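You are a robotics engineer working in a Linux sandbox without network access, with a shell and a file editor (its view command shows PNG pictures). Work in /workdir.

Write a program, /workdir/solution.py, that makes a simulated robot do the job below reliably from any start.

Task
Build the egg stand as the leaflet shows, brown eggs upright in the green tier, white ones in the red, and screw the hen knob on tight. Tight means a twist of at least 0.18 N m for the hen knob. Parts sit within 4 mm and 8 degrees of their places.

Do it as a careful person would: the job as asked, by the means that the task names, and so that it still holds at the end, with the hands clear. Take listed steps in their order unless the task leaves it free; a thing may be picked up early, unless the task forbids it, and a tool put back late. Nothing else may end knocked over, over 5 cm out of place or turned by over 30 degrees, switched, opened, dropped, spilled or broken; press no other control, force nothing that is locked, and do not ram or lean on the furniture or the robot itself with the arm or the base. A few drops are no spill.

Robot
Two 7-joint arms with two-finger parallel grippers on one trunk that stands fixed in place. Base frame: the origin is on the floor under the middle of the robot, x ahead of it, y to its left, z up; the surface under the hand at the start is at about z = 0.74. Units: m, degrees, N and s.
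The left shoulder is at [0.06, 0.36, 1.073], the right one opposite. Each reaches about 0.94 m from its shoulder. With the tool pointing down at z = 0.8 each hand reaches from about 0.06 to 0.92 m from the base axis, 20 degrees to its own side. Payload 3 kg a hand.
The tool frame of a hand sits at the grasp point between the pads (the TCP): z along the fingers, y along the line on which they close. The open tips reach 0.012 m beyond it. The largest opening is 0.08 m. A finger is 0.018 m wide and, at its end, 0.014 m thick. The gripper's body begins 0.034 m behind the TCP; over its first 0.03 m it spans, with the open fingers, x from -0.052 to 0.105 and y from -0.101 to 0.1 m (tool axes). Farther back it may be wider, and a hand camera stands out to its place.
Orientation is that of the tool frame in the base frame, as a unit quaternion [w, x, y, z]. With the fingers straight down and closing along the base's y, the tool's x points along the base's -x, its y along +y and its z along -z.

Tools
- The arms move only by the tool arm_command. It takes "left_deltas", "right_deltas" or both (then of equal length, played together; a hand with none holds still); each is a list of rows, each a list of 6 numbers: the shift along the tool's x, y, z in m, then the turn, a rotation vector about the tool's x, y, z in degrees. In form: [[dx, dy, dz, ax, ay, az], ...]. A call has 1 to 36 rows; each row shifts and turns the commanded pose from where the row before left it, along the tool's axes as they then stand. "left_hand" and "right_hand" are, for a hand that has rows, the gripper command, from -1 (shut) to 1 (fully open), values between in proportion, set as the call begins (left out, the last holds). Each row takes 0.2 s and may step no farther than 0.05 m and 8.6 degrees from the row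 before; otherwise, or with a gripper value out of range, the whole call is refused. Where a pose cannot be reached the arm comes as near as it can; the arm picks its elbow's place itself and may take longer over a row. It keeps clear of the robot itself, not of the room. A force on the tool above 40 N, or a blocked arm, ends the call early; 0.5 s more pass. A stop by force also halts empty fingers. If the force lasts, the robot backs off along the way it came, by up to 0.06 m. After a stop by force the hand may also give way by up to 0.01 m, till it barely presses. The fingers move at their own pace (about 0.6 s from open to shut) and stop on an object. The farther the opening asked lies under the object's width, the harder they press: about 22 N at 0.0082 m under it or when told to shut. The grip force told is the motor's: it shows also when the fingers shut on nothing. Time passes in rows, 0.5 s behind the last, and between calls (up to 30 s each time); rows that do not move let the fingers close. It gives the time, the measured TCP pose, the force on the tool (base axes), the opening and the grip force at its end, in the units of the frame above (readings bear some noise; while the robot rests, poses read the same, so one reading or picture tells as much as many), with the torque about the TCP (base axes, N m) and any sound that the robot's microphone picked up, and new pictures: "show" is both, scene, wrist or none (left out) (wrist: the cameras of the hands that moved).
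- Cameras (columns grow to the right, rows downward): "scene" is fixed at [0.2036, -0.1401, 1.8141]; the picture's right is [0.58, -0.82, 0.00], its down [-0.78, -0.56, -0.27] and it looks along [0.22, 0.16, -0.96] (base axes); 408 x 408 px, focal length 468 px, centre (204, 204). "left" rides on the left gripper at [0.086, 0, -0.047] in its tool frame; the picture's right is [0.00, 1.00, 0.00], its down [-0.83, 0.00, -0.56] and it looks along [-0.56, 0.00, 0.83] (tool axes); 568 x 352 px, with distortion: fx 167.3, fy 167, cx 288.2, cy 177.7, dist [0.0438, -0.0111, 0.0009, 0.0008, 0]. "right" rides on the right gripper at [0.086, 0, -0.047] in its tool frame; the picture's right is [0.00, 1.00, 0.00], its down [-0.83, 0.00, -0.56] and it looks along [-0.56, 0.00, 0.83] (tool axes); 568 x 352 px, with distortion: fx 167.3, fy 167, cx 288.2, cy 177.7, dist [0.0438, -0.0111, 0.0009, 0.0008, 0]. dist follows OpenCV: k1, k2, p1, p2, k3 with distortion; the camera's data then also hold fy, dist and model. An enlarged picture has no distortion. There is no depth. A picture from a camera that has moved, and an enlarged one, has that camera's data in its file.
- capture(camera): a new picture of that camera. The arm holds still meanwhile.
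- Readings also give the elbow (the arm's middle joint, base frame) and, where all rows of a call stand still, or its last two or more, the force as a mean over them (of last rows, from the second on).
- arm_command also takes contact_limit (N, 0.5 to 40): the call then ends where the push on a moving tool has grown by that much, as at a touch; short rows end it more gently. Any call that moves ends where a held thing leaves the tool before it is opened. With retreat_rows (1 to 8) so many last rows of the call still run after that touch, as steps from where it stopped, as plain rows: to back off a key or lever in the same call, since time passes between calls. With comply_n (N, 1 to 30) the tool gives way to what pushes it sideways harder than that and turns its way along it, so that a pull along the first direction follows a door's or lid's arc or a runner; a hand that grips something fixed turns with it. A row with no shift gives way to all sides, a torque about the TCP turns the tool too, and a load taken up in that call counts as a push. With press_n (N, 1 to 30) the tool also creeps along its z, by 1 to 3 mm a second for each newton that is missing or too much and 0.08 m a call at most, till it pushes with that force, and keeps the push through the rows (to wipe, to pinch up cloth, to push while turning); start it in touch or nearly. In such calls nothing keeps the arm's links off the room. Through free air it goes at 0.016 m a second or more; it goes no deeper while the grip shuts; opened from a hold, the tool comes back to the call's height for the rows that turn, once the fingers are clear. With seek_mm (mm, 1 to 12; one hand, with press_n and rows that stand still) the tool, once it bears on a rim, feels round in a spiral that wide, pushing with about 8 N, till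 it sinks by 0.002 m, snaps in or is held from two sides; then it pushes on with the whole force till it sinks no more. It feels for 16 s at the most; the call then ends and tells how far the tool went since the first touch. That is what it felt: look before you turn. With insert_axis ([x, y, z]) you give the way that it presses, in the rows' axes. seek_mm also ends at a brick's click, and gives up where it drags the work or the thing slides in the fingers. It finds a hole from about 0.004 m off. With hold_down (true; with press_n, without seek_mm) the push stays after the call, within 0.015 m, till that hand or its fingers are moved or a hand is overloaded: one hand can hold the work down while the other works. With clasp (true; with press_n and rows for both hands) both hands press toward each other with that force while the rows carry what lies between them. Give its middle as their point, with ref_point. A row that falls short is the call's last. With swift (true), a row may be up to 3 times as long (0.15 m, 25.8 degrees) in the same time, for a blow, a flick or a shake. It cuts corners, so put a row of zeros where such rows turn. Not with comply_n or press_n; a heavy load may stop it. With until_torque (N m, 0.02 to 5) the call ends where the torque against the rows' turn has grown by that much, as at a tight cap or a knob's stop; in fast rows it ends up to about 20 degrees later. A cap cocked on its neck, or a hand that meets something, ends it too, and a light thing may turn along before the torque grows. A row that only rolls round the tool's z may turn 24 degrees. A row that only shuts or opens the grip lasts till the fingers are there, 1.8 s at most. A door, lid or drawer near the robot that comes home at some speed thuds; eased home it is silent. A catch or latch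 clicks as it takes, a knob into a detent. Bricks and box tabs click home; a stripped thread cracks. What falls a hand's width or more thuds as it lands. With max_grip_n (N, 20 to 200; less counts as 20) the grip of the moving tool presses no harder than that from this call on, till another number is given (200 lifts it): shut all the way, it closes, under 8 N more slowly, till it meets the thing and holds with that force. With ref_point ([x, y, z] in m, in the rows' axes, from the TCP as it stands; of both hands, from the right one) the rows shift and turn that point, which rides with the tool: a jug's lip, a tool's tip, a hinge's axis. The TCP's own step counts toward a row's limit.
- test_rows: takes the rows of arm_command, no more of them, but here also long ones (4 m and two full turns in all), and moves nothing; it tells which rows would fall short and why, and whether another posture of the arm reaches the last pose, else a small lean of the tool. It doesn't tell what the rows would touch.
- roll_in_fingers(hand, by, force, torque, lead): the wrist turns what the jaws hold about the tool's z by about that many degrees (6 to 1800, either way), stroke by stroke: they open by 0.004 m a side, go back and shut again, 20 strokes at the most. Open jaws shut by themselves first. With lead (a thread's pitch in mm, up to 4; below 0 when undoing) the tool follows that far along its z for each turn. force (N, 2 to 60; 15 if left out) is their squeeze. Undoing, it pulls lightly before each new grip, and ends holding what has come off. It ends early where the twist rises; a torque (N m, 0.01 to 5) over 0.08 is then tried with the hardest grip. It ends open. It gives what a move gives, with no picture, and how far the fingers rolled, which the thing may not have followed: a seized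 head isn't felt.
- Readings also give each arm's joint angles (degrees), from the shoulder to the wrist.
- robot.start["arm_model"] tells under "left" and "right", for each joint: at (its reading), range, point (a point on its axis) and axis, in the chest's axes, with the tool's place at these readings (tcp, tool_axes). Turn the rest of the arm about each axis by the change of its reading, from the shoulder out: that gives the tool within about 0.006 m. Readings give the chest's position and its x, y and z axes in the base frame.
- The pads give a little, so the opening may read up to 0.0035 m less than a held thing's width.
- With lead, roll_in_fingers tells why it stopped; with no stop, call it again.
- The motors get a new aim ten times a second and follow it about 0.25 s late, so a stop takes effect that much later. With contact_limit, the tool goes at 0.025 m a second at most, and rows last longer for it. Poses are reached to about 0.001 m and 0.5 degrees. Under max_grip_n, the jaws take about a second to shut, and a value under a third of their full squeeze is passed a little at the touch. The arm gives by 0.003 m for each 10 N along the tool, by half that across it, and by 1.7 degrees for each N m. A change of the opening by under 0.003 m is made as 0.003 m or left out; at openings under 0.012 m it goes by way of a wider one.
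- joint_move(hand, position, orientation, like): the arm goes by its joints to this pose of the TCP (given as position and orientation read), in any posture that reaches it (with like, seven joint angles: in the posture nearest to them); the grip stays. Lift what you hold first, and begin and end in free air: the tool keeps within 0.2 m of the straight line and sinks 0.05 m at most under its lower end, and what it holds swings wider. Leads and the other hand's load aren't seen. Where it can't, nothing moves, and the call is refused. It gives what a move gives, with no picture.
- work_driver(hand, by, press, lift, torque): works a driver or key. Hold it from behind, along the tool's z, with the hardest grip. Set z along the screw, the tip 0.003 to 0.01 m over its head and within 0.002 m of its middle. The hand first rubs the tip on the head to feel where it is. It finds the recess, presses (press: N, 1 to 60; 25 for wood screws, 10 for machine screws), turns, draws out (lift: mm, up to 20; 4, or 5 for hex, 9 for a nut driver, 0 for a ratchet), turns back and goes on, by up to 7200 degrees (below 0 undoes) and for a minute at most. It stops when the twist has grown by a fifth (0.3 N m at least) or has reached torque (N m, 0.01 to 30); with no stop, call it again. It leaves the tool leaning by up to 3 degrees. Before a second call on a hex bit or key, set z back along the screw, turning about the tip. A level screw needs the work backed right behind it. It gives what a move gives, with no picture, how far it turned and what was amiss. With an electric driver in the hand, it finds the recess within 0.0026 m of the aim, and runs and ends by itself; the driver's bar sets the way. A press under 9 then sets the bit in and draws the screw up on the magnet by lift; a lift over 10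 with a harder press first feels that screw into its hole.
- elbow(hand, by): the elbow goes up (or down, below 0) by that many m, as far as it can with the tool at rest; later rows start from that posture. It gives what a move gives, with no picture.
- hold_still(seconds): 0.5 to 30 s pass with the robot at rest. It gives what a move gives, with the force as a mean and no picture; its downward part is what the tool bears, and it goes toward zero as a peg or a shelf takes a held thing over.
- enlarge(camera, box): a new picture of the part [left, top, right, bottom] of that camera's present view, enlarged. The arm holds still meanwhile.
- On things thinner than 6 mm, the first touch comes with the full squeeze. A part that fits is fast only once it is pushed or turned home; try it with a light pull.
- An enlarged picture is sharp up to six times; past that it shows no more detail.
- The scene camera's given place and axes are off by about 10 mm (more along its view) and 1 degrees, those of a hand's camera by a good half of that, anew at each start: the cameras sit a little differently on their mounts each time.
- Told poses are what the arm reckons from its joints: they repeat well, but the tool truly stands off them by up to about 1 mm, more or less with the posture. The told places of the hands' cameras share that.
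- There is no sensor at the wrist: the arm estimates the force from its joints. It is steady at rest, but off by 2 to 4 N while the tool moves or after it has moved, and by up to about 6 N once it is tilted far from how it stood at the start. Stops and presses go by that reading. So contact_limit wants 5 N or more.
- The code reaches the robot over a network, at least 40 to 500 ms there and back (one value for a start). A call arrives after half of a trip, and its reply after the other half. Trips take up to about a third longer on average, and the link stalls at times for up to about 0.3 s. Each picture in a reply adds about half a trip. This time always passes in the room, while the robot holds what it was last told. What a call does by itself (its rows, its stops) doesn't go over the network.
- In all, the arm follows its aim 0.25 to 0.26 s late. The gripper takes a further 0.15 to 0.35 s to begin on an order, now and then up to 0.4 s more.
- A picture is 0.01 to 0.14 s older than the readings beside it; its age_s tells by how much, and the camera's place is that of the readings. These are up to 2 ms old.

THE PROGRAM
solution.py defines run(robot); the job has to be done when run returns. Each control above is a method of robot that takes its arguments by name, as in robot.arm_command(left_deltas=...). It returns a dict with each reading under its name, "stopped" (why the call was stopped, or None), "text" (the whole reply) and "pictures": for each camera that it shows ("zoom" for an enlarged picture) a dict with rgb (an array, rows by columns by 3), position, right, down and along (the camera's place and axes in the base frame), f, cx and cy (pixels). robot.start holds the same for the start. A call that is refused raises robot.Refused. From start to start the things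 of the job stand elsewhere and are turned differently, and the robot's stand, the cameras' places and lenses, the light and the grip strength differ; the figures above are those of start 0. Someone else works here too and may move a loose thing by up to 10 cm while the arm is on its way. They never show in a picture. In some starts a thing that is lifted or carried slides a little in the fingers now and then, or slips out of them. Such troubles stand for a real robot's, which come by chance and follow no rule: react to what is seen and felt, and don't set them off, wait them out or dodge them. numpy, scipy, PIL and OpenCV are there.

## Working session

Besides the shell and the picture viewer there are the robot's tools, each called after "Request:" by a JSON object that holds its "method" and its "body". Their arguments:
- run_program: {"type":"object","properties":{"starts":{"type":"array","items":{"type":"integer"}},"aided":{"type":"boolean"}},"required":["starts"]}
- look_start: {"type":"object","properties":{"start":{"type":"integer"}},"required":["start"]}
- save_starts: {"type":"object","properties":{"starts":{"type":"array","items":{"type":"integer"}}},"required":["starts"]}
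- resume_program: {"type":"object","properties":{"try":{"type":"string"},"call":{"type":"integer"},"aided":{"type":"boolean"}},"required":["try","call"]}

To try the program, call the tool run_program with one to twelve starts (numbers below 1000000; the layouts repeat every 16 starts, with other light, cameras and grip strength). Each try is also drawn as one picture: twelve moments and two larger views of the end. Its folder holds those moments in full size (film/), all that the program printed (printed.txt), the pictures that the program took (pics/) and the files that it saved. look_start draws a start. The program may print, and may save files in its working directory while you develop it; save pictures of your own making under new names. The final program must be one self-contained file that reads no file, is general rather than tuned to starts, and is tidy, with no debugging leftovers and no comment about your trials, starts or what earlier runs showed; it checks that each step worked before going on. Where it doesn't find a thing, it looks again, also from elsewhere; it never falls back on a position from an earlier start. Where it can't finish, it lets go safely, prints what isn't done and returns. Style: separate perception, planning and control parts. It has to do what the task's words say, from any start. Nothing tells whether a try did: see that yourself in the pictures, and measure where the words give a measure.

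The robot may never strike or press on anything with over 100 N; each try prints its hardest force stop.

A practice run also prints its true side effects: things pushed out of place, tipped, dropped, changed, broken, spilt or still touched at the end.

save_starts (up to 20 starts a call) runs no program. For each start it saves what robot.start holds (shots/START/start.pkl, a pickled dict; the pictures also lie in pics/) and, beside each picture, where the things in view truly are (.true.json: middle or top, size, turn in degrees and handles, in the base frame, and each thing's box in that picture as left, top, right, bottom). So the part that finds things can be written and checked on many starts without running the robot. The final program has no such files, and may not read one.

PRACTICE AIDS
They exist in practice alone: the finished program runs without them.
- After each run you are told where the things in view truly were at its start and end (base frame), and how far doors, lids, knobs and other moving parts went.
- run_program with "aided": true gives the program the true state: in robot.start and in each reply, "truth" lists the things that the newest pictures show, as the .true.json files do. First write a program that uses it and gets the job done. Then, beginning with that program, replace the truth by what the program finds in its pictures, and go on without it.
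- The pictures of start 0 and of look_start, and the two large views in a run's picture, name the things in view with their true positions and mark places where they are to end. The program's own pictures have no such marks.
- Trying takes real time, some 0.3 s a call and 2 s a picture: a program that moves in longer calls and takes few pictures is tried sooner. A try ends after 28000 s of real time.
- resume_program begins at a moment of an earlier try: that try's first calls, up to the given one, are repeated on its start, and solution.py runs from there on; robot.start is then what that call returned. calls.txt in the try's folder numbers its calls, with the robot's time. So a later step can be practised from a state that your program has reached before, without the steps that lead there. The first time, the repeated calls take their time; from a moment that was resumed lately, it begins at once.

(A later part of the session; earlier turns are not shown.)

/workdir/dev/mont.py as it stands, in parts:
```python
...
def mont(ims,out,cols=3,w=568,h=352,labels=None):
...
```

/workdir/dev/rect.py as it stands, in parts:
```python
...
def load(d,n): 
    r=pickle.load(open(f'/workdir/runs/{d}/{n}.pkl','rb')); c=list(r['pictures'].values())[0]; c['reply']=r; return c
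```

```bash
cd /workdir; ls runs; cat dev/mont.py; python3 -c "
import pickle
d=pickle.load(open('runs/012_start0/data.pkl','rb'))
for e in d['data']: print(e['tag'],e['hand'],e['pic']['rgb'].shape,{k:v for k,v in e['pic'].items() if k in('f','cx','cy','age_s')})
print(d['data'][0]['pic'].keys())
for t in d['truth']: print(t)
"
```

```text
002_start1
003_start0
004_start0
005_start0
007_start0
008_start0
009_start0
010_start0
011_start0
012_start0
013_start17
013_start18
013_start19
013_start20
013_start21
013_start22
013_start23
013_start24
import sys,pickle,cv2,numpy as np,glob,os
def mont(ims,out,cols=3,w=568,h=352,labels=None):
    rows=(len(ims)+cols-1)//cols
    W=np.zeros((rows*h,cols*w,3),np.uint8)
    for i,m in enumerate(ims):
        s=min(w/m.shape[1],h/m.shape[0])
        if abs(s-1)>0.01: m=cv2.resize(m,None,fx=s,fy=s,interpolation=cv2.INTER_AREA if s<1 else cv2.INTER_CUBIC)
        m=np.ascontiguousarray(m[:h,:w]).copy()
        if labels: cv2.putText(m,str(labels[i]),(3,14),0,0.5,(255,255,0),1)
        W[(i//cols)*h:(i//cols)*h+m.shape[0],(i%cols)*w:(i%cols)*w+m.shape[1]]=m
    cv2.imwrite(out,W[...,::-1])
if __name__=='__main__':
    d=sys.argv[1]; ims=[]
    for n in sys.argv[2:]:
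        r=pickle.load(open(f'{d}/{n}.pkl','rb')); ims.append(list(r['pictures'].values())[0]['rgb'])
    mont(ims,'/workdir/dev/a.png',labels=sys.argv[2:])
survey left (352, 568, 3) {'f': 167.3, 'cx': 288.2, 'cy': 177.7, 'age_s': 0.042}
survey left (352, 568, 3) {'f': 167.3, 'cx': 288.2, 'cy': 177.7, 'age_s': 0.041}
survey left (352, 568, 3) {'f': 167.3, 'cx': 288.2, 'cy': 177.7, 'age_s': 0.018}
survey left (352, 568, 3) {'f': 167.3, 'cx': 288.2, 'cy': 177.7, 'age_s': 0.044}
survey left (352, 568, 3) {'f': 167.3, 'cx': 288.2, 'cy': 177.7, 'age_s': 0.046}
survey right (352, 568, 3) {'f': 167.3, 'cx': 288.2, 'cy': 177.7, 'age_s': 0.05}
survey right (352, 568, 3) {'f': 167.3, 'cx': 288.2, 'cy': 177.7, 'age_s': 0.04}
survey right (352, 568, 3) {'f': 167.3, 'cx': 288.2, 'cy': 177.7, 'age_s': 0.036}
survey right (352, 568, 3) {'f': 167.3, 'cx': 288.2, 'cy': 177.7, 'age_s': 0.022}
survey right (352, 568, 3) {'f': 167.3, 'cx': 288.2, 'cy': 177.7, 'age_s': 0.043}
scene right (408, 408, 3) {'f': 468.0, 'cx': 204.0, 'cy': 204.0, 'age_s': 0.088}
egg stand foot left (351, 568, 3) {'f': 386.5, 'cx': 284.8, 'cy': 205.5, 'age_s': 0.021}
egg stand foot left (351, 568, 3) {'f': 389.1, 'cx': 287.1, 'cy': 204.5, 'age_s': 0.043}
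egg stand foot left (351, 568, 3) {'f': 386.5, 'cx': 285.9, 'cy': 205.5, 'age_s': 0.038}
large egg tier left (351, 568, 3) {'f': 503.7, 'cx': 286.3, 'cy': 211.7, 'age_s': 0.026}
large egg tier left (351, 568, 3) {'f': 503.7, 'cx': 284.9, 'cy': 214.7, 'age_s': 0.03}
long collar left (351, 568, 3) {'f': 979.5, 'cx': 288.3, 'cy': 249.7, 'age_s': 0.031}
long collar left (351, 568, 3) {'f': 979.5, 'cx': 288.3, 'cy': 255.5, 'age_s': 0.045}
small egg tier left (351, 568, 3) {'f': 502.6, 'cx': 286.3, 'cy': 305.0, 'age_s': 0.045}
small egg tier left (351, 568, 3) {'f': 502.6, 'cx': 286.3, 'cy': 305.0, 'age_s': 0.039}
egg stand foot right (351, 568, 3) {'f': 386.5, 'cx': 285.9, 'cy': 205.5, 'age_s': 0.025}
egg stand foot right (351, 568, 3) {'f': 389.1, 'cx': 285.9, 'cy': 204.5, 'age_s': 0.05}
egg stand foot right (351, 568, 3) {'f': 386.5, 'cx': 285.9, 'cy': 205.5, 'age_s': 0.026}
short collar right (351, 568, 3) {'f': 979.5, 'cx': 288.3, 'cy': 249.7, 'age_s': 0.033}
short collar right (351, 568, 3) {'f': 979.5, 'cx': 288.3, 'cy': 249.7, 'age_s': 0.031}
hen knob right (351, 568, 3) {'f': 979.5, 'cx': 285.3, 'cy': 249.7, 'age_s': 0.021}
hen knob right (351, 568, 3) {'f': 979.5, 'cx': 285.3, 'cy': 249.7, 'age_s': 0.025}
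breakfast egg right (351, 568, 3) {'f': 979.5, 'cx': 285.3, 'cy': 249.7, 'age_s': 0.043}
breakfast egg right (351, 568, 3) {'f': 979.5, 'cx': 288.3, 'cy': 249.7, 'age_s': 0.02}
breakfast egg right (351, 568, 3) {'f': 979.5, 'cx': 285.3, 'cy': 255.5, 'age_s': 0.02}
breakfast egg right (351, 568, 3) {'f': 979.5, 'cx': 290.9, 'cy': 249.7, 'age_s': 0.051}
breakfast egg right (351, 568, 3) {'f': 895.0, 'cx': 285.3, 'cy': 407.9, 'age_s': 0.025}
breakfast egg right (351, 568, 3) {'f': 899.8, 'cx': 285.3, 'cy': 406.6, 'age_s': 0.019}
dict_keys(['position', 'right', 'down', 'along', 'f', 'cx', 'cy', 'fy', 'dist', 'model', 'age_s', 'rgb'])
{'name': 'egg stand foot', 'centre': [0.561, 0.136, 0.827], 'size': [0.124, 0.124, 0.156], 'yaw': -111.0, 'tilt': 0, 'foot_top_z': [0.749, 0.905]}
{'name': 'short collar', 'centre': [0.35, 0.291, 0.758], 'size': [0.029, 0.029, 0.018], 'yaw': 30.0, 'tilt': 0, 'foot_top_z': [0.749, 0.767]}
{'name': 'large egg tier', 'centre': [0.54, 0.4, 0.761], 'size': [0.175, 0.175, 0.024], 'yaw': -45.0, 'tilt': 0, 'foot_top_z': [0.749, 0.773]}
{'name': 'breakfast egg', 'centre': [0.432, 0.13, 0.777], 'size': [0.043, 0.043, 0.056], 'yaw': -3.0, 'tilt': 0, 'foot_top_z': [0.749, 0.805]}
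{'name': 'breakfast egg', 'centre': [0.344, -0.182, 0.777], 'size': [0.043, 0.043, 0.056], 'yaw': 35.0, 'tilt': 0, 'foot_top_z': [0.749, 0.805]}
{'name': 'breakfast egg', 'centre': [0.505, -0.115, 0.781], 'size': [0.043, 0.043, 0.056], 'yaw': -90.0, 'tilt': 0, 'foot_top_z': [0.753, 0.809]}
{'name': 'breakfast egg', 'centre': [0.674, -0.102, 0.768], 'size': [0.043, 0.043, 0.056], 'yaw': 100.0, 'tilt': 0, 'foot_top_z': [0.74, 0.796]}
{'name': 'long collar', 'centre': [0.53, 0.26, 0.769], 'size': [0.029, 0.029, 0.04], 'yaw': -90.0, 'tilt': 0, 'foot_top_z': [0.749, 0.789]}
{'name': 'small egg tier', 'centre': [0.385, 0.4, 0.761], 'size': [0.122, 0.122, 0.024], 'yaw': -90.0, 'tilt': 0, 'foot_top_z': [0.749, 0.773]}
{'name': 'breakfast egg', 'centre': [0.365, -0.115, 0.781], 'size': [0.043, 0.043, 0.056], 'yaw': -90.0, 'tilt': 0, 'foot_top_z': [0.753, 0.809]}
{'name': 'breakfast egg', 'centre': [0.435, -0.077, 0.781], 'size': [0.043, 0.043, 0.056], 'yaw': -90.0, 'tilt': 0, 'foot_top_z': [0.753, 0.809]}
{'name': 'breakfast egg', 'centre': [0.622, 0.0, 0.777], 'size': [0.043, 0.043, 0.056], 'yaw': 116.0, 'tilt': 0, 'foot_top_z': [0.749, 0.805]}
{'name': 'breakfast egg', 'centre': [0.575, -0.152, 0.781], 'size': [0.043, 0.043, 0.056], 'yaw': -90.0, 'tilt': 0, 'foot_top_z': [0.753, 0.809]}
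{'name': 'short collar', 'centre': [0.311, 0.02, 0.758], 'size': [0.029, 0.029, 0.018], 'yaw': 175.0, 'tilt': 0, 'foot_top_z': [0.749, 0.767]}
{'name': 'hen knob', 'centre': [0.393, 0.022, 0.762], 'size': [0.047, 0.027, 0.059], 'yaw': 180.0, 'tilt': 89, 'foot_top_z': [0.746, 0.778]}
{'name': 'egg stand parts board', 'centre': [0.47, 0.16, 0.751], 'size': [0.78, 0.32, 0.023], 'yaw': -90.0, 'tilt': 0, 'foot_top_z': [0.74, 0.763]}
{'name': 'egg stand leaflet', 'centre': [0.801, 0.197, 0.873], 'size': [0.42, 0.193, 0.265], 'yaw': -92.0, 'tilt': 0, 'foot_top_z': [0.74, 1.005]}
{'name': 'teal t-shirt', 'centre': [0.659, -0.389, 0.775], 'corners': [[0.71, -0.475, 0.799], [0.756, -0.392, 0.771], [0.641, -0.266, 0.745], [0.544, -0.359, 0.743]], 'top_z': 0.843, 'own_corners': [[0.683, -0.449, 0.741], [0.636, -0.398, 0.741], [0.67, -0.283, 0.741], [0.698, -0.364, 0.741]], 'lies_open': 0.17, 'neck': [0.68, -0.373, 0.817]}
```

```bash
cd /workdir; sed -i '/print(a.hand,np.round/d' dev/collect.py; cat src/00_head.py src/40_control.py dev/collect.py > solution.py; cat > dev/data.py <<'E'
import pickle,glob,re
def dirs():
    out={}
    for d in sorted(glob.glob('/workdir/runs/01[234]_start*')):
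        out[int(d.split('start')[1])]=d
    return dict(sorted(out.items()))
def load(s): return pickle.load(open(dirs()[s]+'/data.pkl','rb'))
E
cd dev; python3 -c "
from data import *; from mont import mont
d=load(20)['data']
mont([e['pic']['rgb'] for e in d[:10]],'a.png',cols=3,labels=[e['hand']+str(i) for i,e in enumerate(d[:10])])
"
```

```text
(no output)
```

Request:
{"method": "run_program", "body": {"starts": [25,26,27,28,29,30,31], "aided": true}}

```text
start 25: the program ran to its end; ended at 118 s after 76 calls; force stops 0; side effects: none; picture: runs/014_start25/film.png
truly, at the start (base frame, m): egg stand foot middle [0.464, 0.099, 0.827], turned 173.0 degrees; large egg tier middle [0.54, 0.4, 0.761], turned -45.0 degrees; breakfast egg middle [0.365, -0.04, 0.781], turned -90.0 degrees; breakfast egg middle [0.35, -0.203, 0.777], turned 66.0 degrees; breakfast egg middle [0.505, -0.115, 0.781], turned -90.0 degrees; breakfast egg middle [0.66, -0.125, 0.768], turned 34.0 degrees; long collar middle [0.582, 0.159, 0.769], turned -119.0 degrees; small egg tier middle [0.385, 0.4, 0.761], turned -90.0 degrees; breakfast egg middle [0.34, 0.112, 0.777], turned -163.0 degrees; breakfast egg middle [0.435, -0.078, 0.781], turned -90.0 degrees; breakfast egg middle [0.586, 0.036, 0.777], turned 24.0 degrees; breakfast egg middle [0.575, -0.153, 0.781], turned -90.0 degrees; short collar middle [0.475, 0.233, 0.758], turned -8.0 degrees; hen knob middle [0.36, 0.038, 0.762], turned -23.0 degrees; egg stand leaflet middle [0.798, 0.171, 0.873], turned -92.0 degrees; teal t-shirt middle [0.659, -0.389, 0.775], its own corners (two of the hem, then the upper outer ends) [[0.683, -0.449, 0.741], [0.636, -0.399, 0.741], [0.669, -0.283, 0.741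], [0.698, -0.365, 0.741]], the middle of its top edge [0.68, -0.373, 0.817], 17% lying open
truly, at the end (base frame, m): egg stand foot middle [0.464, 0.099, 0.827], turned 173.0 degrees; short collar middle [0.34, 0.168, 0.758], turned 176.0 degrees; large egg tier middle [0.54, 0.4, 0.761], turned -45.0 degrees; breakfast egg middle [0.365, -0.04, 0.781], turned -90.0 degrees; breakfast egg middle [0.35, -0.203, 0.777], turned 66.0 degrees; breakfast egg middle [0.505, -0.115, 0.781], turned -90.0 degrees; breakfast egg middle [0.66, -0.125, 0.768], turned 34.0 degrees; long collar middle [0.582, 0.159, 0.769], turned -119.0 degrees; small egg tier middle [0.385, 0.4, 0.761], turned -90.0 degrees; breakfast egg middle [0.34, 0.112, 0.777], turned -163.0 degrees; breakfast egg middle [0.435, -0.078, 0.781], turned -90.0 degrees; breakfast egg middle [0.586, 0.036, 0.777], turned 24.0 degrees; breakfast egg middle [0.575, -0.153, 0.781], turned -90.0 degrees; short collar middle [0.475, 0.233, 0.758], turned -8.0 degrees; hen knob middle [0.36, 0.038, 0.762], turned -23.0 degrees

start 26: the program ran to its end; ended at 120 s after 76 calls; force stops 0; side effects: none; picture: runs/014_start26/film.png
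truly, at the start (base frame, m): egg stand foot middle [0.587, 0.137, 0.827], turned -108.0 degrees; short collar middle [0.418, 0.197, 0.758], turned -59.0 degrees; large egg tier middle [0.64, 0.45, 0.761], turned -45.0 degrees; breakfast egg middle [0.465, 0.01, 0.781], turned -90.0 degrees; breakfast egg middle [0.434, -0.147, 0.777], turned -80.0 degrees; breakfast egg middle [0.605, -0.065, 0.781], turned -90.0 degrees; breakfast egg middle [0.768, -0.085, 0.768], turned -9.0 degrees; long collar middle [0.721, 0.265, 0.769], turned 45.0 degrees; small egg tier middle [0.485, 0.45, 0.761], turned -90.0 degrees; breakfast egg middle [0.465, -0.065, 0.781], turned -90.0 degrees; breakfast egg middle [0.535, -0.028, 0.781], turned -90.0 degrees; breakfast egg middle [0.605, 0.01, 0.781], turned -90.0 degrees; breakfast egg middle [0.675, -0.103, 0.781], turned -90.0 degrees; short collar middle [0.419, 0.256, 0.758], turned -42.0 degrees; hen knob middle [0.452, 0.082, 0.762], turned -85.0 degrees; egg stand parts board middle [0.57, 0.21, 0.751], turned -90.0 degrees
truly, at the end (base frame, m): egg stand foot middle [0.587, 0.137, 0.827], turned -108.0 degrees; short collar middle [0.418, 0.197, 0.758], turned -59.0 degrees; large egg tier middle [0.64, 0.45, 0.761], turned -45.0 degrees; breakfast egg middle [0.465, 0.01, 0.781], turned -90.0 degrees; breakfast egg middle [0.434, -0.147, 0.777], turned -80.0 degrees; breakfast egg middle [0.605, -0.065, 0.781], turned -90.0 degrees; breakfast egg middle [0.768, -0.085, 0.768], turned -9.0 degrees; long collar middle [0.721, 0.265, 0.769], turned 45.0 degrees; small egg tier middle [0.485, 0.45, 0.761], turned -90.0 degrees; breakfast egg middle [0.465, -0.065, 0.781], turned -90.0 degrees; breakfast egg middle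 [0.535, -0.028, 0.781], turned -90.0 degrees; breakfast egg middle [0.605, 0.01, 0.781], turned -90.0 degrees; breakfast egg middle [0.675, -0.103, 0.781], turned -90.0 degrees; short collar middle [0.419, 0.256, 0.758], turned -42.0 degrees; hen knob middle [0.452, 0.082, 0.762], turned -85.0 degrees

start 27: the program ran to its end; ended at 126 s after 76 calls; force stops 0; side effects: none; picture: runs/014_start27/film.png
truly, at the start (base frame, m): egg stand foot middle [0.732, 0.256, 0.827], turned -106.0 degrees; short collar middle [0.516, 0.45, 0.758], turned 94.0 degrees; large egg tier middle [0.69, 0.55, 0.761], turned -45.0 degrees; breakfast egg middle [0.515, 0.11, 0.781], turned -90.0 degrees; breakfast egg middle [0.585, -0.002, 0.781], turned -90.0 degrees; breakfast egg middle [0.517, -0.032, 0.777], turned 34.0 degrees; breakfast egg middle [0.811, 0.033, 0.768], turned -142.0 degrees; long collar middle [0.802, 0.383, 0.754], turned -82.0 degrees; small egg tier middle [0.535, 0.55, 0.761], turned -90.0 degrees; breakfast egg middle [0.515, 0.035, 0.781], turned -90.0 degrees; breakfast egg middle [0.585, 0.073, 0.781], turned -90.0 degrees; breakfast egg middle [0.655, 0.11, 0.781], turned -90.0 degrees; breakfast egg middle [0.725, -0.002, 0.781], turned -90.0 degrees; short collar middle [0.51, 0.386, 0.758], turned 177.0 degrees; hen knob middle [0.509, 0.224, 0.762], turned 56.0 degrees; teal t-shirt middle [0.809, -0.239, 0.775], its own corners (two of the hem, then the upper outer ends) [[0.833, -0.299, 0.741], [0.786, -0.248, 0.741], [0.82, -0.133, 0.741], [0.848, -0.214, 0.741]], the middle of its top edge [0.83, -0.223, 0.817], 17% lying open
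truly, at the end (base frame, m): egg stand foot middle [0.732, 0.256, 0.827], turned -106.0 degrees; short collar middle [0.516, 0.45, 0.758], turned 94.0 degrees; large egg tier middle [0.69, 0.55, 0.761], turned -45.0 degrees; breakfast egg middle [0.515, 0.11, 0.781], turned -90.0 degrees; breakfast egg middle [0.585, -0.002, 0.781], turned -90.0 degrees; breakfast egg middle [0.517, -0.032, 0.777], turned 34.0 degrees; breakfast egg middle [0.811, 0.033, 0.768], turned -142.0 degrees; long collar middle [0.802, 0.383, 0.754], turned -82.0 degrees; small egg tier middle [0.535, 0.55, 0.761], turned -90.0 degrees; breakfast egg middle [0.515, 0.035, 0.781], turned -90.0 degrees; breakfast egg middle [0.585, 0.073, 0.781], turned -90.0 degrees; breakfast egg middle [0.655, 0.11, 0.781], turned -90.0 degrees; breakfast egg middle [0.725, -0.002, 0.781], turned -90.0 degrees; short collar middle [0.51, 0.386, 0.758], turned 177.0 degrees; hen knob middle [0.509, 0.224, 0.762], turned 56.0 degrees

start 28: the program ran to its end; ended at 122 s after 72 calls; force stops 0; side effects: none; picture: runs/014_start28/film.png
truly, at the start (base frame, m): egg stand foot middle [0.56, 0.29, 0.827], turned -90.0 degrees; short collar middle [0.354, 0.396, 0.756], turned 77.0 degrees; large egg tier middle [0.59, 0.55, 0.761], turned -45.0 degrees; breakfast egg middle [0.669, 0.266, 0.777], turned 40.0 degrees; breakfast egg middle [0.392, -0.048, 0.777], turned -81.0 degrees; breakfast egg middle [0.555, 0.035, 0.781], turned -90.0 degrees; breakfast egg middle [0.625, 0.073, 0.781], turned -90.0 degrees; long collar middle [0.58, 0.41, 0.769], turned -90.0 degrees; small egg tier middle [0.435, 0.55, 0.761], turned -90.0 degrees; breakfast egg middle [0.415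, 0.035, 0.781], turned -90.0 degrees; breakfast egg middle [0.485, 0.073, 0.781], turned -90.0 degrees; breakfast egg middle [0.451, 0.188, 0.777], turned 32.0 degrees; breakfast egg middle [0.717, 0.001, 0.768], turned 97.0 degrees; short collar middle [0.398, 0.457, 0.758], turned 11.0 degrees; hen knob middle [0.667, 0.2, 0.762], turned -169.0 degrees; egg stand parts board middle [0.52, 0.31, 0.751], turned -90.0 degrees
truly, at the end (base frame, m): egg stand foot middle [0.56, 0.29, 0.827], turned -90.0 degrees; short collar middle [0.354, 0.396, 0.756], turned 77.0 degrees; large egg tier middle [0.59, 0.55, 0.761], turned -45.0 degrees; breakfast egg middle [0.669, 0.266, 0.777], turned 40.0 degrees; breakfast egg middle [0.392, -0.048, 0.777], turned -81.0 degrees; breakfast egg middle [0.555, 0.035, 0.781], turned -90.0 degrees; breakfast egg middle [0.625, 0.073, 0.781], turned -90.0 degrees; long collar middle [0.58, 0.41, 0.769], turned -90.0 degrees; small egg tier middle [0.435, 0.55, 0.761], turned -90.0 degrees; breakfast egg middle [0.415, 0.035, 0.781], turned -90.0 degrees; breakfast egg middle [0.485, 0.073, 0.781], turned -90.0 degrees; breakfast egg middle [0.451, 0.188, 0.777], turned 32.0 degrees; breakfast egg middle [0.717, 0.001, 0.768], turned 97.0 degrees; short collar middle [0.398, 0.457, 0.758], turned 11.0 degrees; hen knob middle [0.667, 0.2, 0.762], turned -169.0 degrees
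no view short collar
no view short collar

start 29: the program ran to its end; ended at 120 s after 76 calls; force stops 0; side effects: none; picture: runs/014_start29/film.png
truly, at the start (base frame, m): egg stand foot middle [0.66, 0.24, 0.827], turned -90.0 degrees; short collar middle [0.488, 0.359, 0.758], turned 6.0 degrees; large egg tier middle [0.69, 0.5, 0.761], turned -45.0 degrees; breakfast egg middle [0.515, 0.06, 0.781], turned -90.0 degrees; breakfast egg middle [0.585, -0.053, 0.781], turned -90.0 degrees; breakfast egg middle [0.655, -0.015, 0.781], turned -90.0 degrees; breakfast egg middle [0.725, 0.022, 0.781], turned -90.0 degrees; long collar middle [0.759, 0.34, 0.769], turned -17.0 degrees; small egg tier middle [0.535, 0.5, 0.761], turned -90.0 degrees; breakfast egg middle [0.478, 0.143, 0.777], turned -5.0 degrees; breakfast egg middle [0.585, 0.022, 0.781], turned -90.0 degrees; breakfast egg middle [0.58, 0.124, 0.777], turned -126.0 degrees; breakfast egg middle [0.801, 0.006, 0.768], turned -82.0 degrees; short collar middle [0.493, 0.203, 0.758], turned -84.0 degrees; hen knob middle [0.79, 0.141, 0.758], turned -17.0 degrees; egg stand parts board middle [0.62, 0.26, 0.751], turned -90.0 degrees
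truly, at the end (base frame, m): egg stand foot middle [0.66, 0.24, 0.827], turned -90.0 degrees; short collar middle [0.488, 0.359, 0.758], turned 6.0 degrees; large egg tier middle [0.69, 0.5, 0.761], turned -45.0 degrees; breakfast egg middle [0.515, 0.06, 0.781], turned -90.0 degrees; breakfast egg middle [0.585, -0.053, 0.781], turned -90.0 degrees; breakfast egg middle [0.655, -0.015, 0.781], turned -90.0 degrees; breakfast egg middle [0.725, 0.022, 0.781], turned -90.0 degrees; long collar middle [0.759, 0.34, 0.769], turned -17.0 degrees; small egg tier middle [0.535, 0.5, 0.761], turned -90.0 degrees; breakfast egg middle [0.478, 0.143, 0.777], turned -5.0 degrees; breakfast egg middle [0.585, 0.022, 0.781], turned -90.0 degrees; breakfast egg middle [0.58, 0.124, 0.777], turned -126.0 degrees; breakfast egg middle [0.801, 0.006, 0.768], turned -82.0 degrees; short collar middle [0.493, 0.203, 0.758], turned -84.0 degrees; hen knob middle [0.79, 0.141, 0.758], turned -17.0 degrees

start 30: the program ran to its end; ended at 125 s after 75 calls; force stops 0; side effects: none; picture: runs/014_start30/film.png
truly, at the start (base frame, m): egg stand foot middle [0.56, 0.09, 0.827], turned -90.0 degrees; short collar middle [0.353, 0.084, 0.755], turned 125.0 degrees; large egg tier middle [0.608, 0.392, 0.761], turned -89.0 degrees; breakfast egg middle [0.666, -0.004, 0.777], turned 134.0 degrees; breakfast egg middle [0.485, -0.202, 0.781], turned -90.0 degrees; breakfast egg middle [0.555, -0.165, 0.781], turned -90.0 degrees; breakfast egg middle [0.625, -0.127, 0.781], turned -90.0 degrees; long collar middle [0.588, 0.226, 0.769], turned -70.0 degrees; small egg tier middle [0.435, 0.35, 0.761], turned -90.0 degrees; breakfast egg middle [0.4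, -0.247, 0.777], turned -14.0 degrees; breakfast egg middle [0.485, -0.127, 0.781], turned -90.0 degrees; breakfast egg middle [0.428, -0.004, 0.777], turned -178.0 degrees; breakfast egg middle [0.708, -0.204, 0.768], turned -57.0 degrees; short collar middle [0.37, 0.223, 0.758], turned 76.0 degrees; hen knob middle [0.521, -0.011, 0.762], turned 10.0 degrees; egg stand parts board middle [0.52, 0.11, 0.751], turned -90.0 degrees
truly, at the end (base frame, m): egg stand foot middle [0.56, 0.09, 0.827], turned -90.0 degrees; short collar middle [0.353, 0.084, 0.755], turned 125.0 degrees; large egg tier middle [0.608, 0.392, 0.761], turned -89.0 degrees; breakfast egg middle [0.666, -0.004, 0.777], turned 134.0 degrees; breakfast egg middle [0.485, -0.202, 0.781], turned -90.0 degrees; breakfast egg middle [0.555, -0.165, 0.781], turned -90.0 degrees; breakfast egg middle [0.625, -0.127, 0.781], turned -90.0 degrees; long collar middle [0.588, 0.226, 0.769], turned -70.0 degrees; small egg tier middle [0.435, 0.35, 0.761], turned -90.0 degrees; breakfast egg middle [0.4, -0.247, 0.777], turned -14.0 degrees; breakfast egg middle [0.485, -0.127, 0.781], turned -90.0 degrees; breakfast egg middle [0.428, -0.004, 0.777], turned -178.0 degrees; breakfast egg middle [0.708, -0.204, 0.768], turned -57.0 degrees; short collar middle [0.37, 0.223, 0.758], turned 76.0 degrees; hen knob middle [0.521, -0.011, 0.762], turned 10.0 degrees

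start 31: the program ran to its end; ended at 120 s after 70 calls; force stops 0; side effects: none; picture: runs/014_start31/film.png
truly, at the start (base frame, m): egg stand foot middle [0.542, 0.295, 0.827], turned -89.0 degrees; short collar middle [0.362, 0.418, 0.758], turned 26.0 degrees; large egg tier middle [0.568, 0.555, 0.761], turned -44.0 degrees; breakfast egg middle [0.407, 0.239, 0.777], turned 53.0 degrees; breakfast egg middle [0.472, 0.001, 0.781], turned -89.0 degrees; breakfast egg middle [0.541, 0.04, 0.781], turned -89.0 degrees; breakfast egg middle [0.61, 0.079, 0.781], turned -89.0 degrees; long collar middle [0.639, 0.343, 0.769], turned 18.0 degrees; small egg tier middle [0.413, 0.553, 0.761], turned -89.0 degrees; breakfast egg middle [0.352, -0.035, 0.777], turned 169.0 degrees; breakfast egg middle [0.47, 0.076, 0.781], turned -89.0 degrees; breakfast egg middle [0.497, 0.185, 0.777], turned 39.0 degrees; breakfast egg middle [0.722, 0.02, 0.768], turned -75.0 degrees; short collar middle [0.44, 0.37, 0.758], turned -52.0 degrees; hen knob middle [0.607, 0.163, 0.762], turned 171.0 degrees; egg stand parts board middle [0.502, 0.314, 0.751], turned -89.0 degrees
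truly, at the end (base frame, m): egg stand foot middle [0.542, 0.295, 0.827], turned -89.0 degrees; short collar middle [0.362, 0.418, 0.758], turned 26.0 degrees; large egg tier middle [0.568, 0.555, 0.761], turned -44.0 degrees; breakfast egg middle [0.407, 0.239, 0.777], turned 53.0 degrees; breakfast egg middle [0.472, 0.001, 0.781], turned -89.0 degrees; breakfast egg middle [0.541, 0.04, 0.781], turned -89.0 degrees; breakfast egg middle [0.61, 0.079, 0.781], turned -89.0 degrees; long collar middle [0.639, 0.343, 0.769], turned 18.0 degrees; small egg tier middle [0.413, 0.553, 0.761], turned -89.0 degrees; breakfast egg middle [0.352, -0.035, 0.777], turned 169.0 degrees; breakfast egg middle [0.47, 0.076, 0.781], turned -89.0 degrees; breakfast egg middle [0.497, 0.185, 0.777], turned 39.0 degrees; breakfast egg middle [0.722, 0.02, 0.768], turned -75.0 degrees; short collar middle [0.44, 0.37, 0.758], turned -52.0 degrees; hen knob middle [0.607, 0.163, 0.762], turned 171.0 degrees; egg stand parts board middle [0.502, 0.314, 0.751], turned -89.0 degrees
no view short collar
no view short collar
```

View /workdir/dev/a.png

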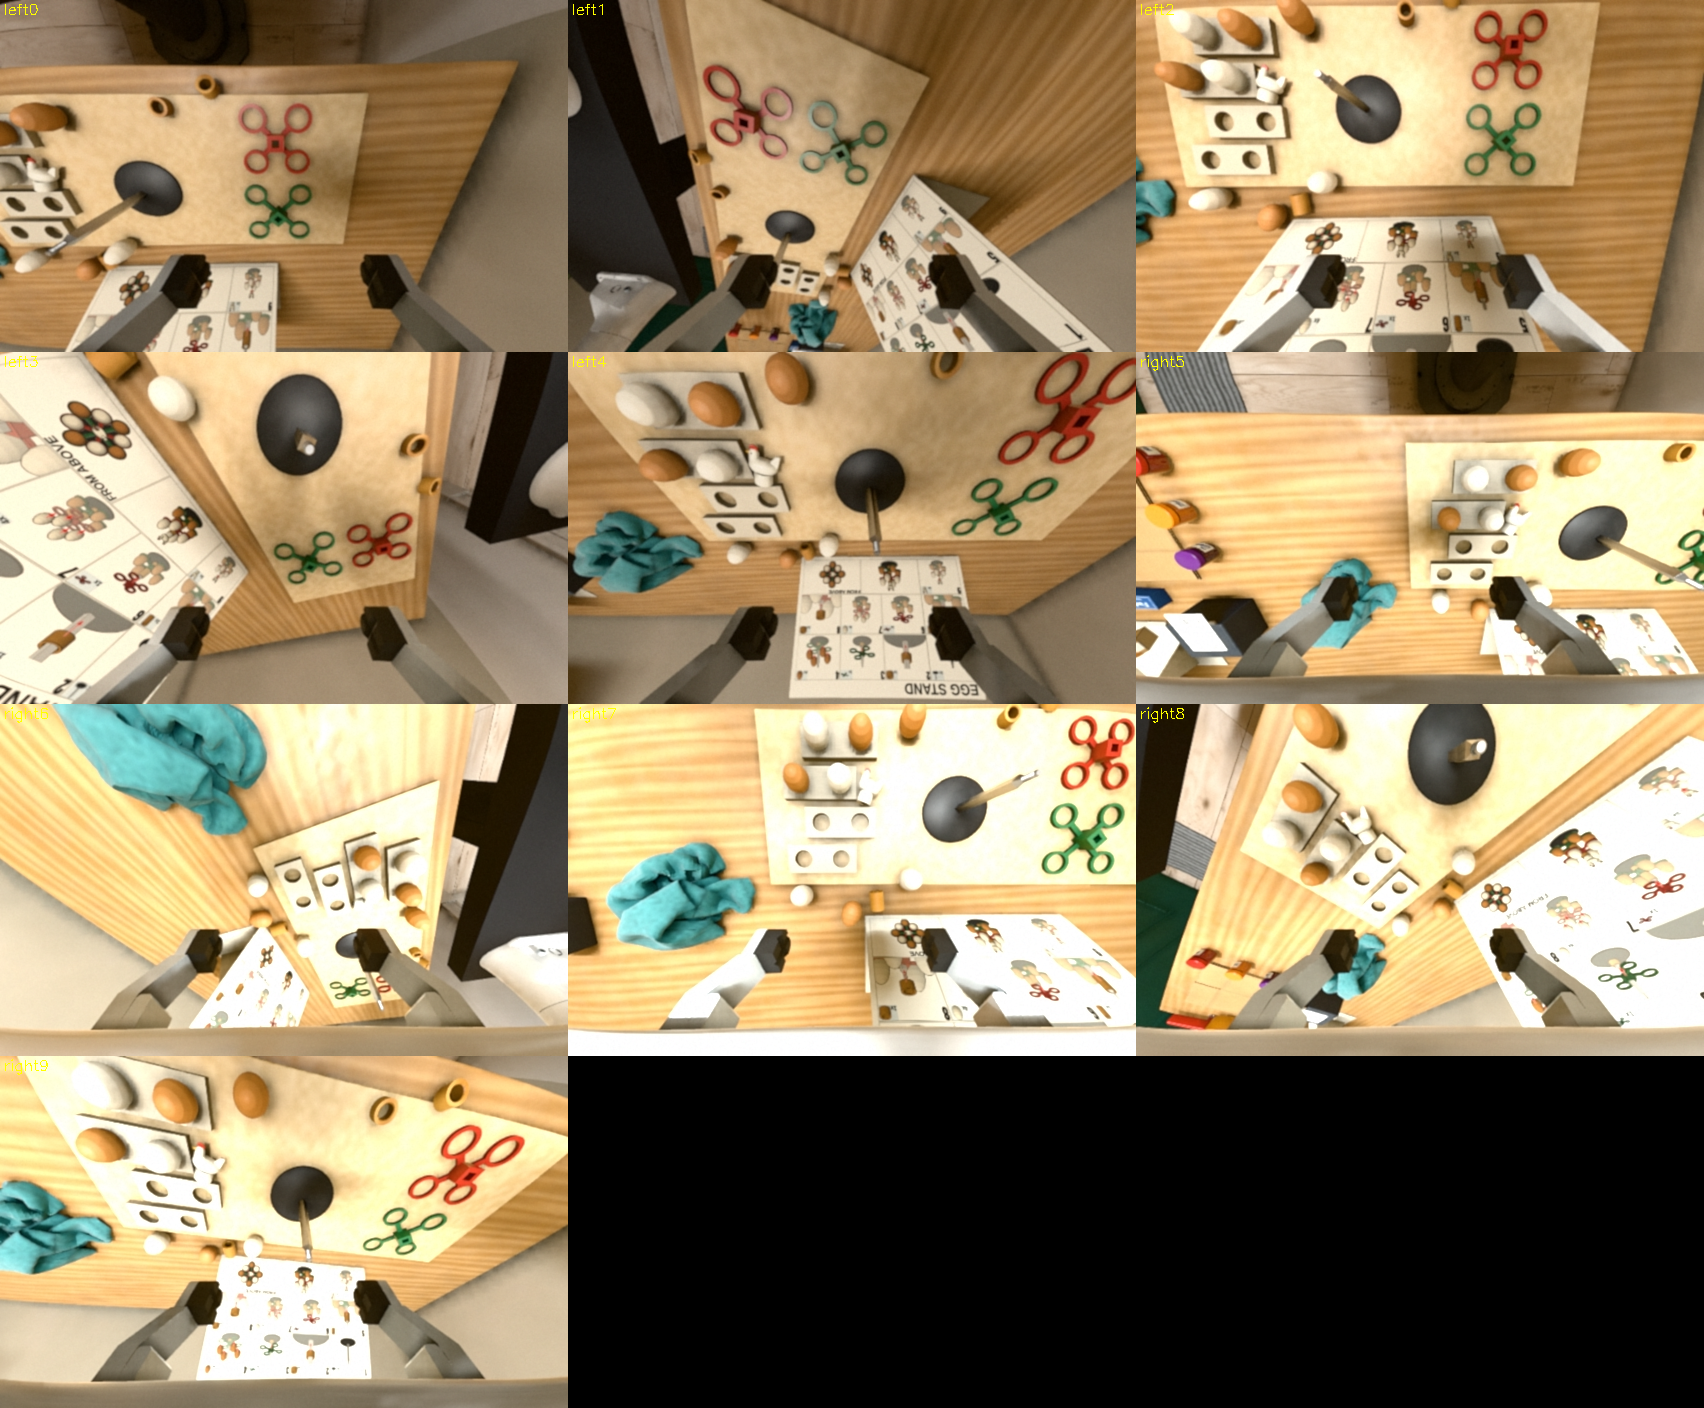

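```bash
cd /workdir/dev; python3 -c "
from data import *; from mont import mont
d=load(20)['data']
z=d[11:]
mont([e['pic']['rgb'] for e in z],'a.png',cols=5,w=380,h=236,labels=[e['hand'][0]+str(i+11)+e['tag'][:9] for i,e in enumerate(z)])
ims=[];lab=[]
for s in dirs():
    d=load(s)['data']
    ims+=[d[4]['pic']['rgb'],d[9]['pic']['rgb']]; lab+=[f'{s}L',f'{s}R']
mont(ims,'b.png',cols=6,w=320,h=198,labels=lab)
"
```

```text
(no output)
```

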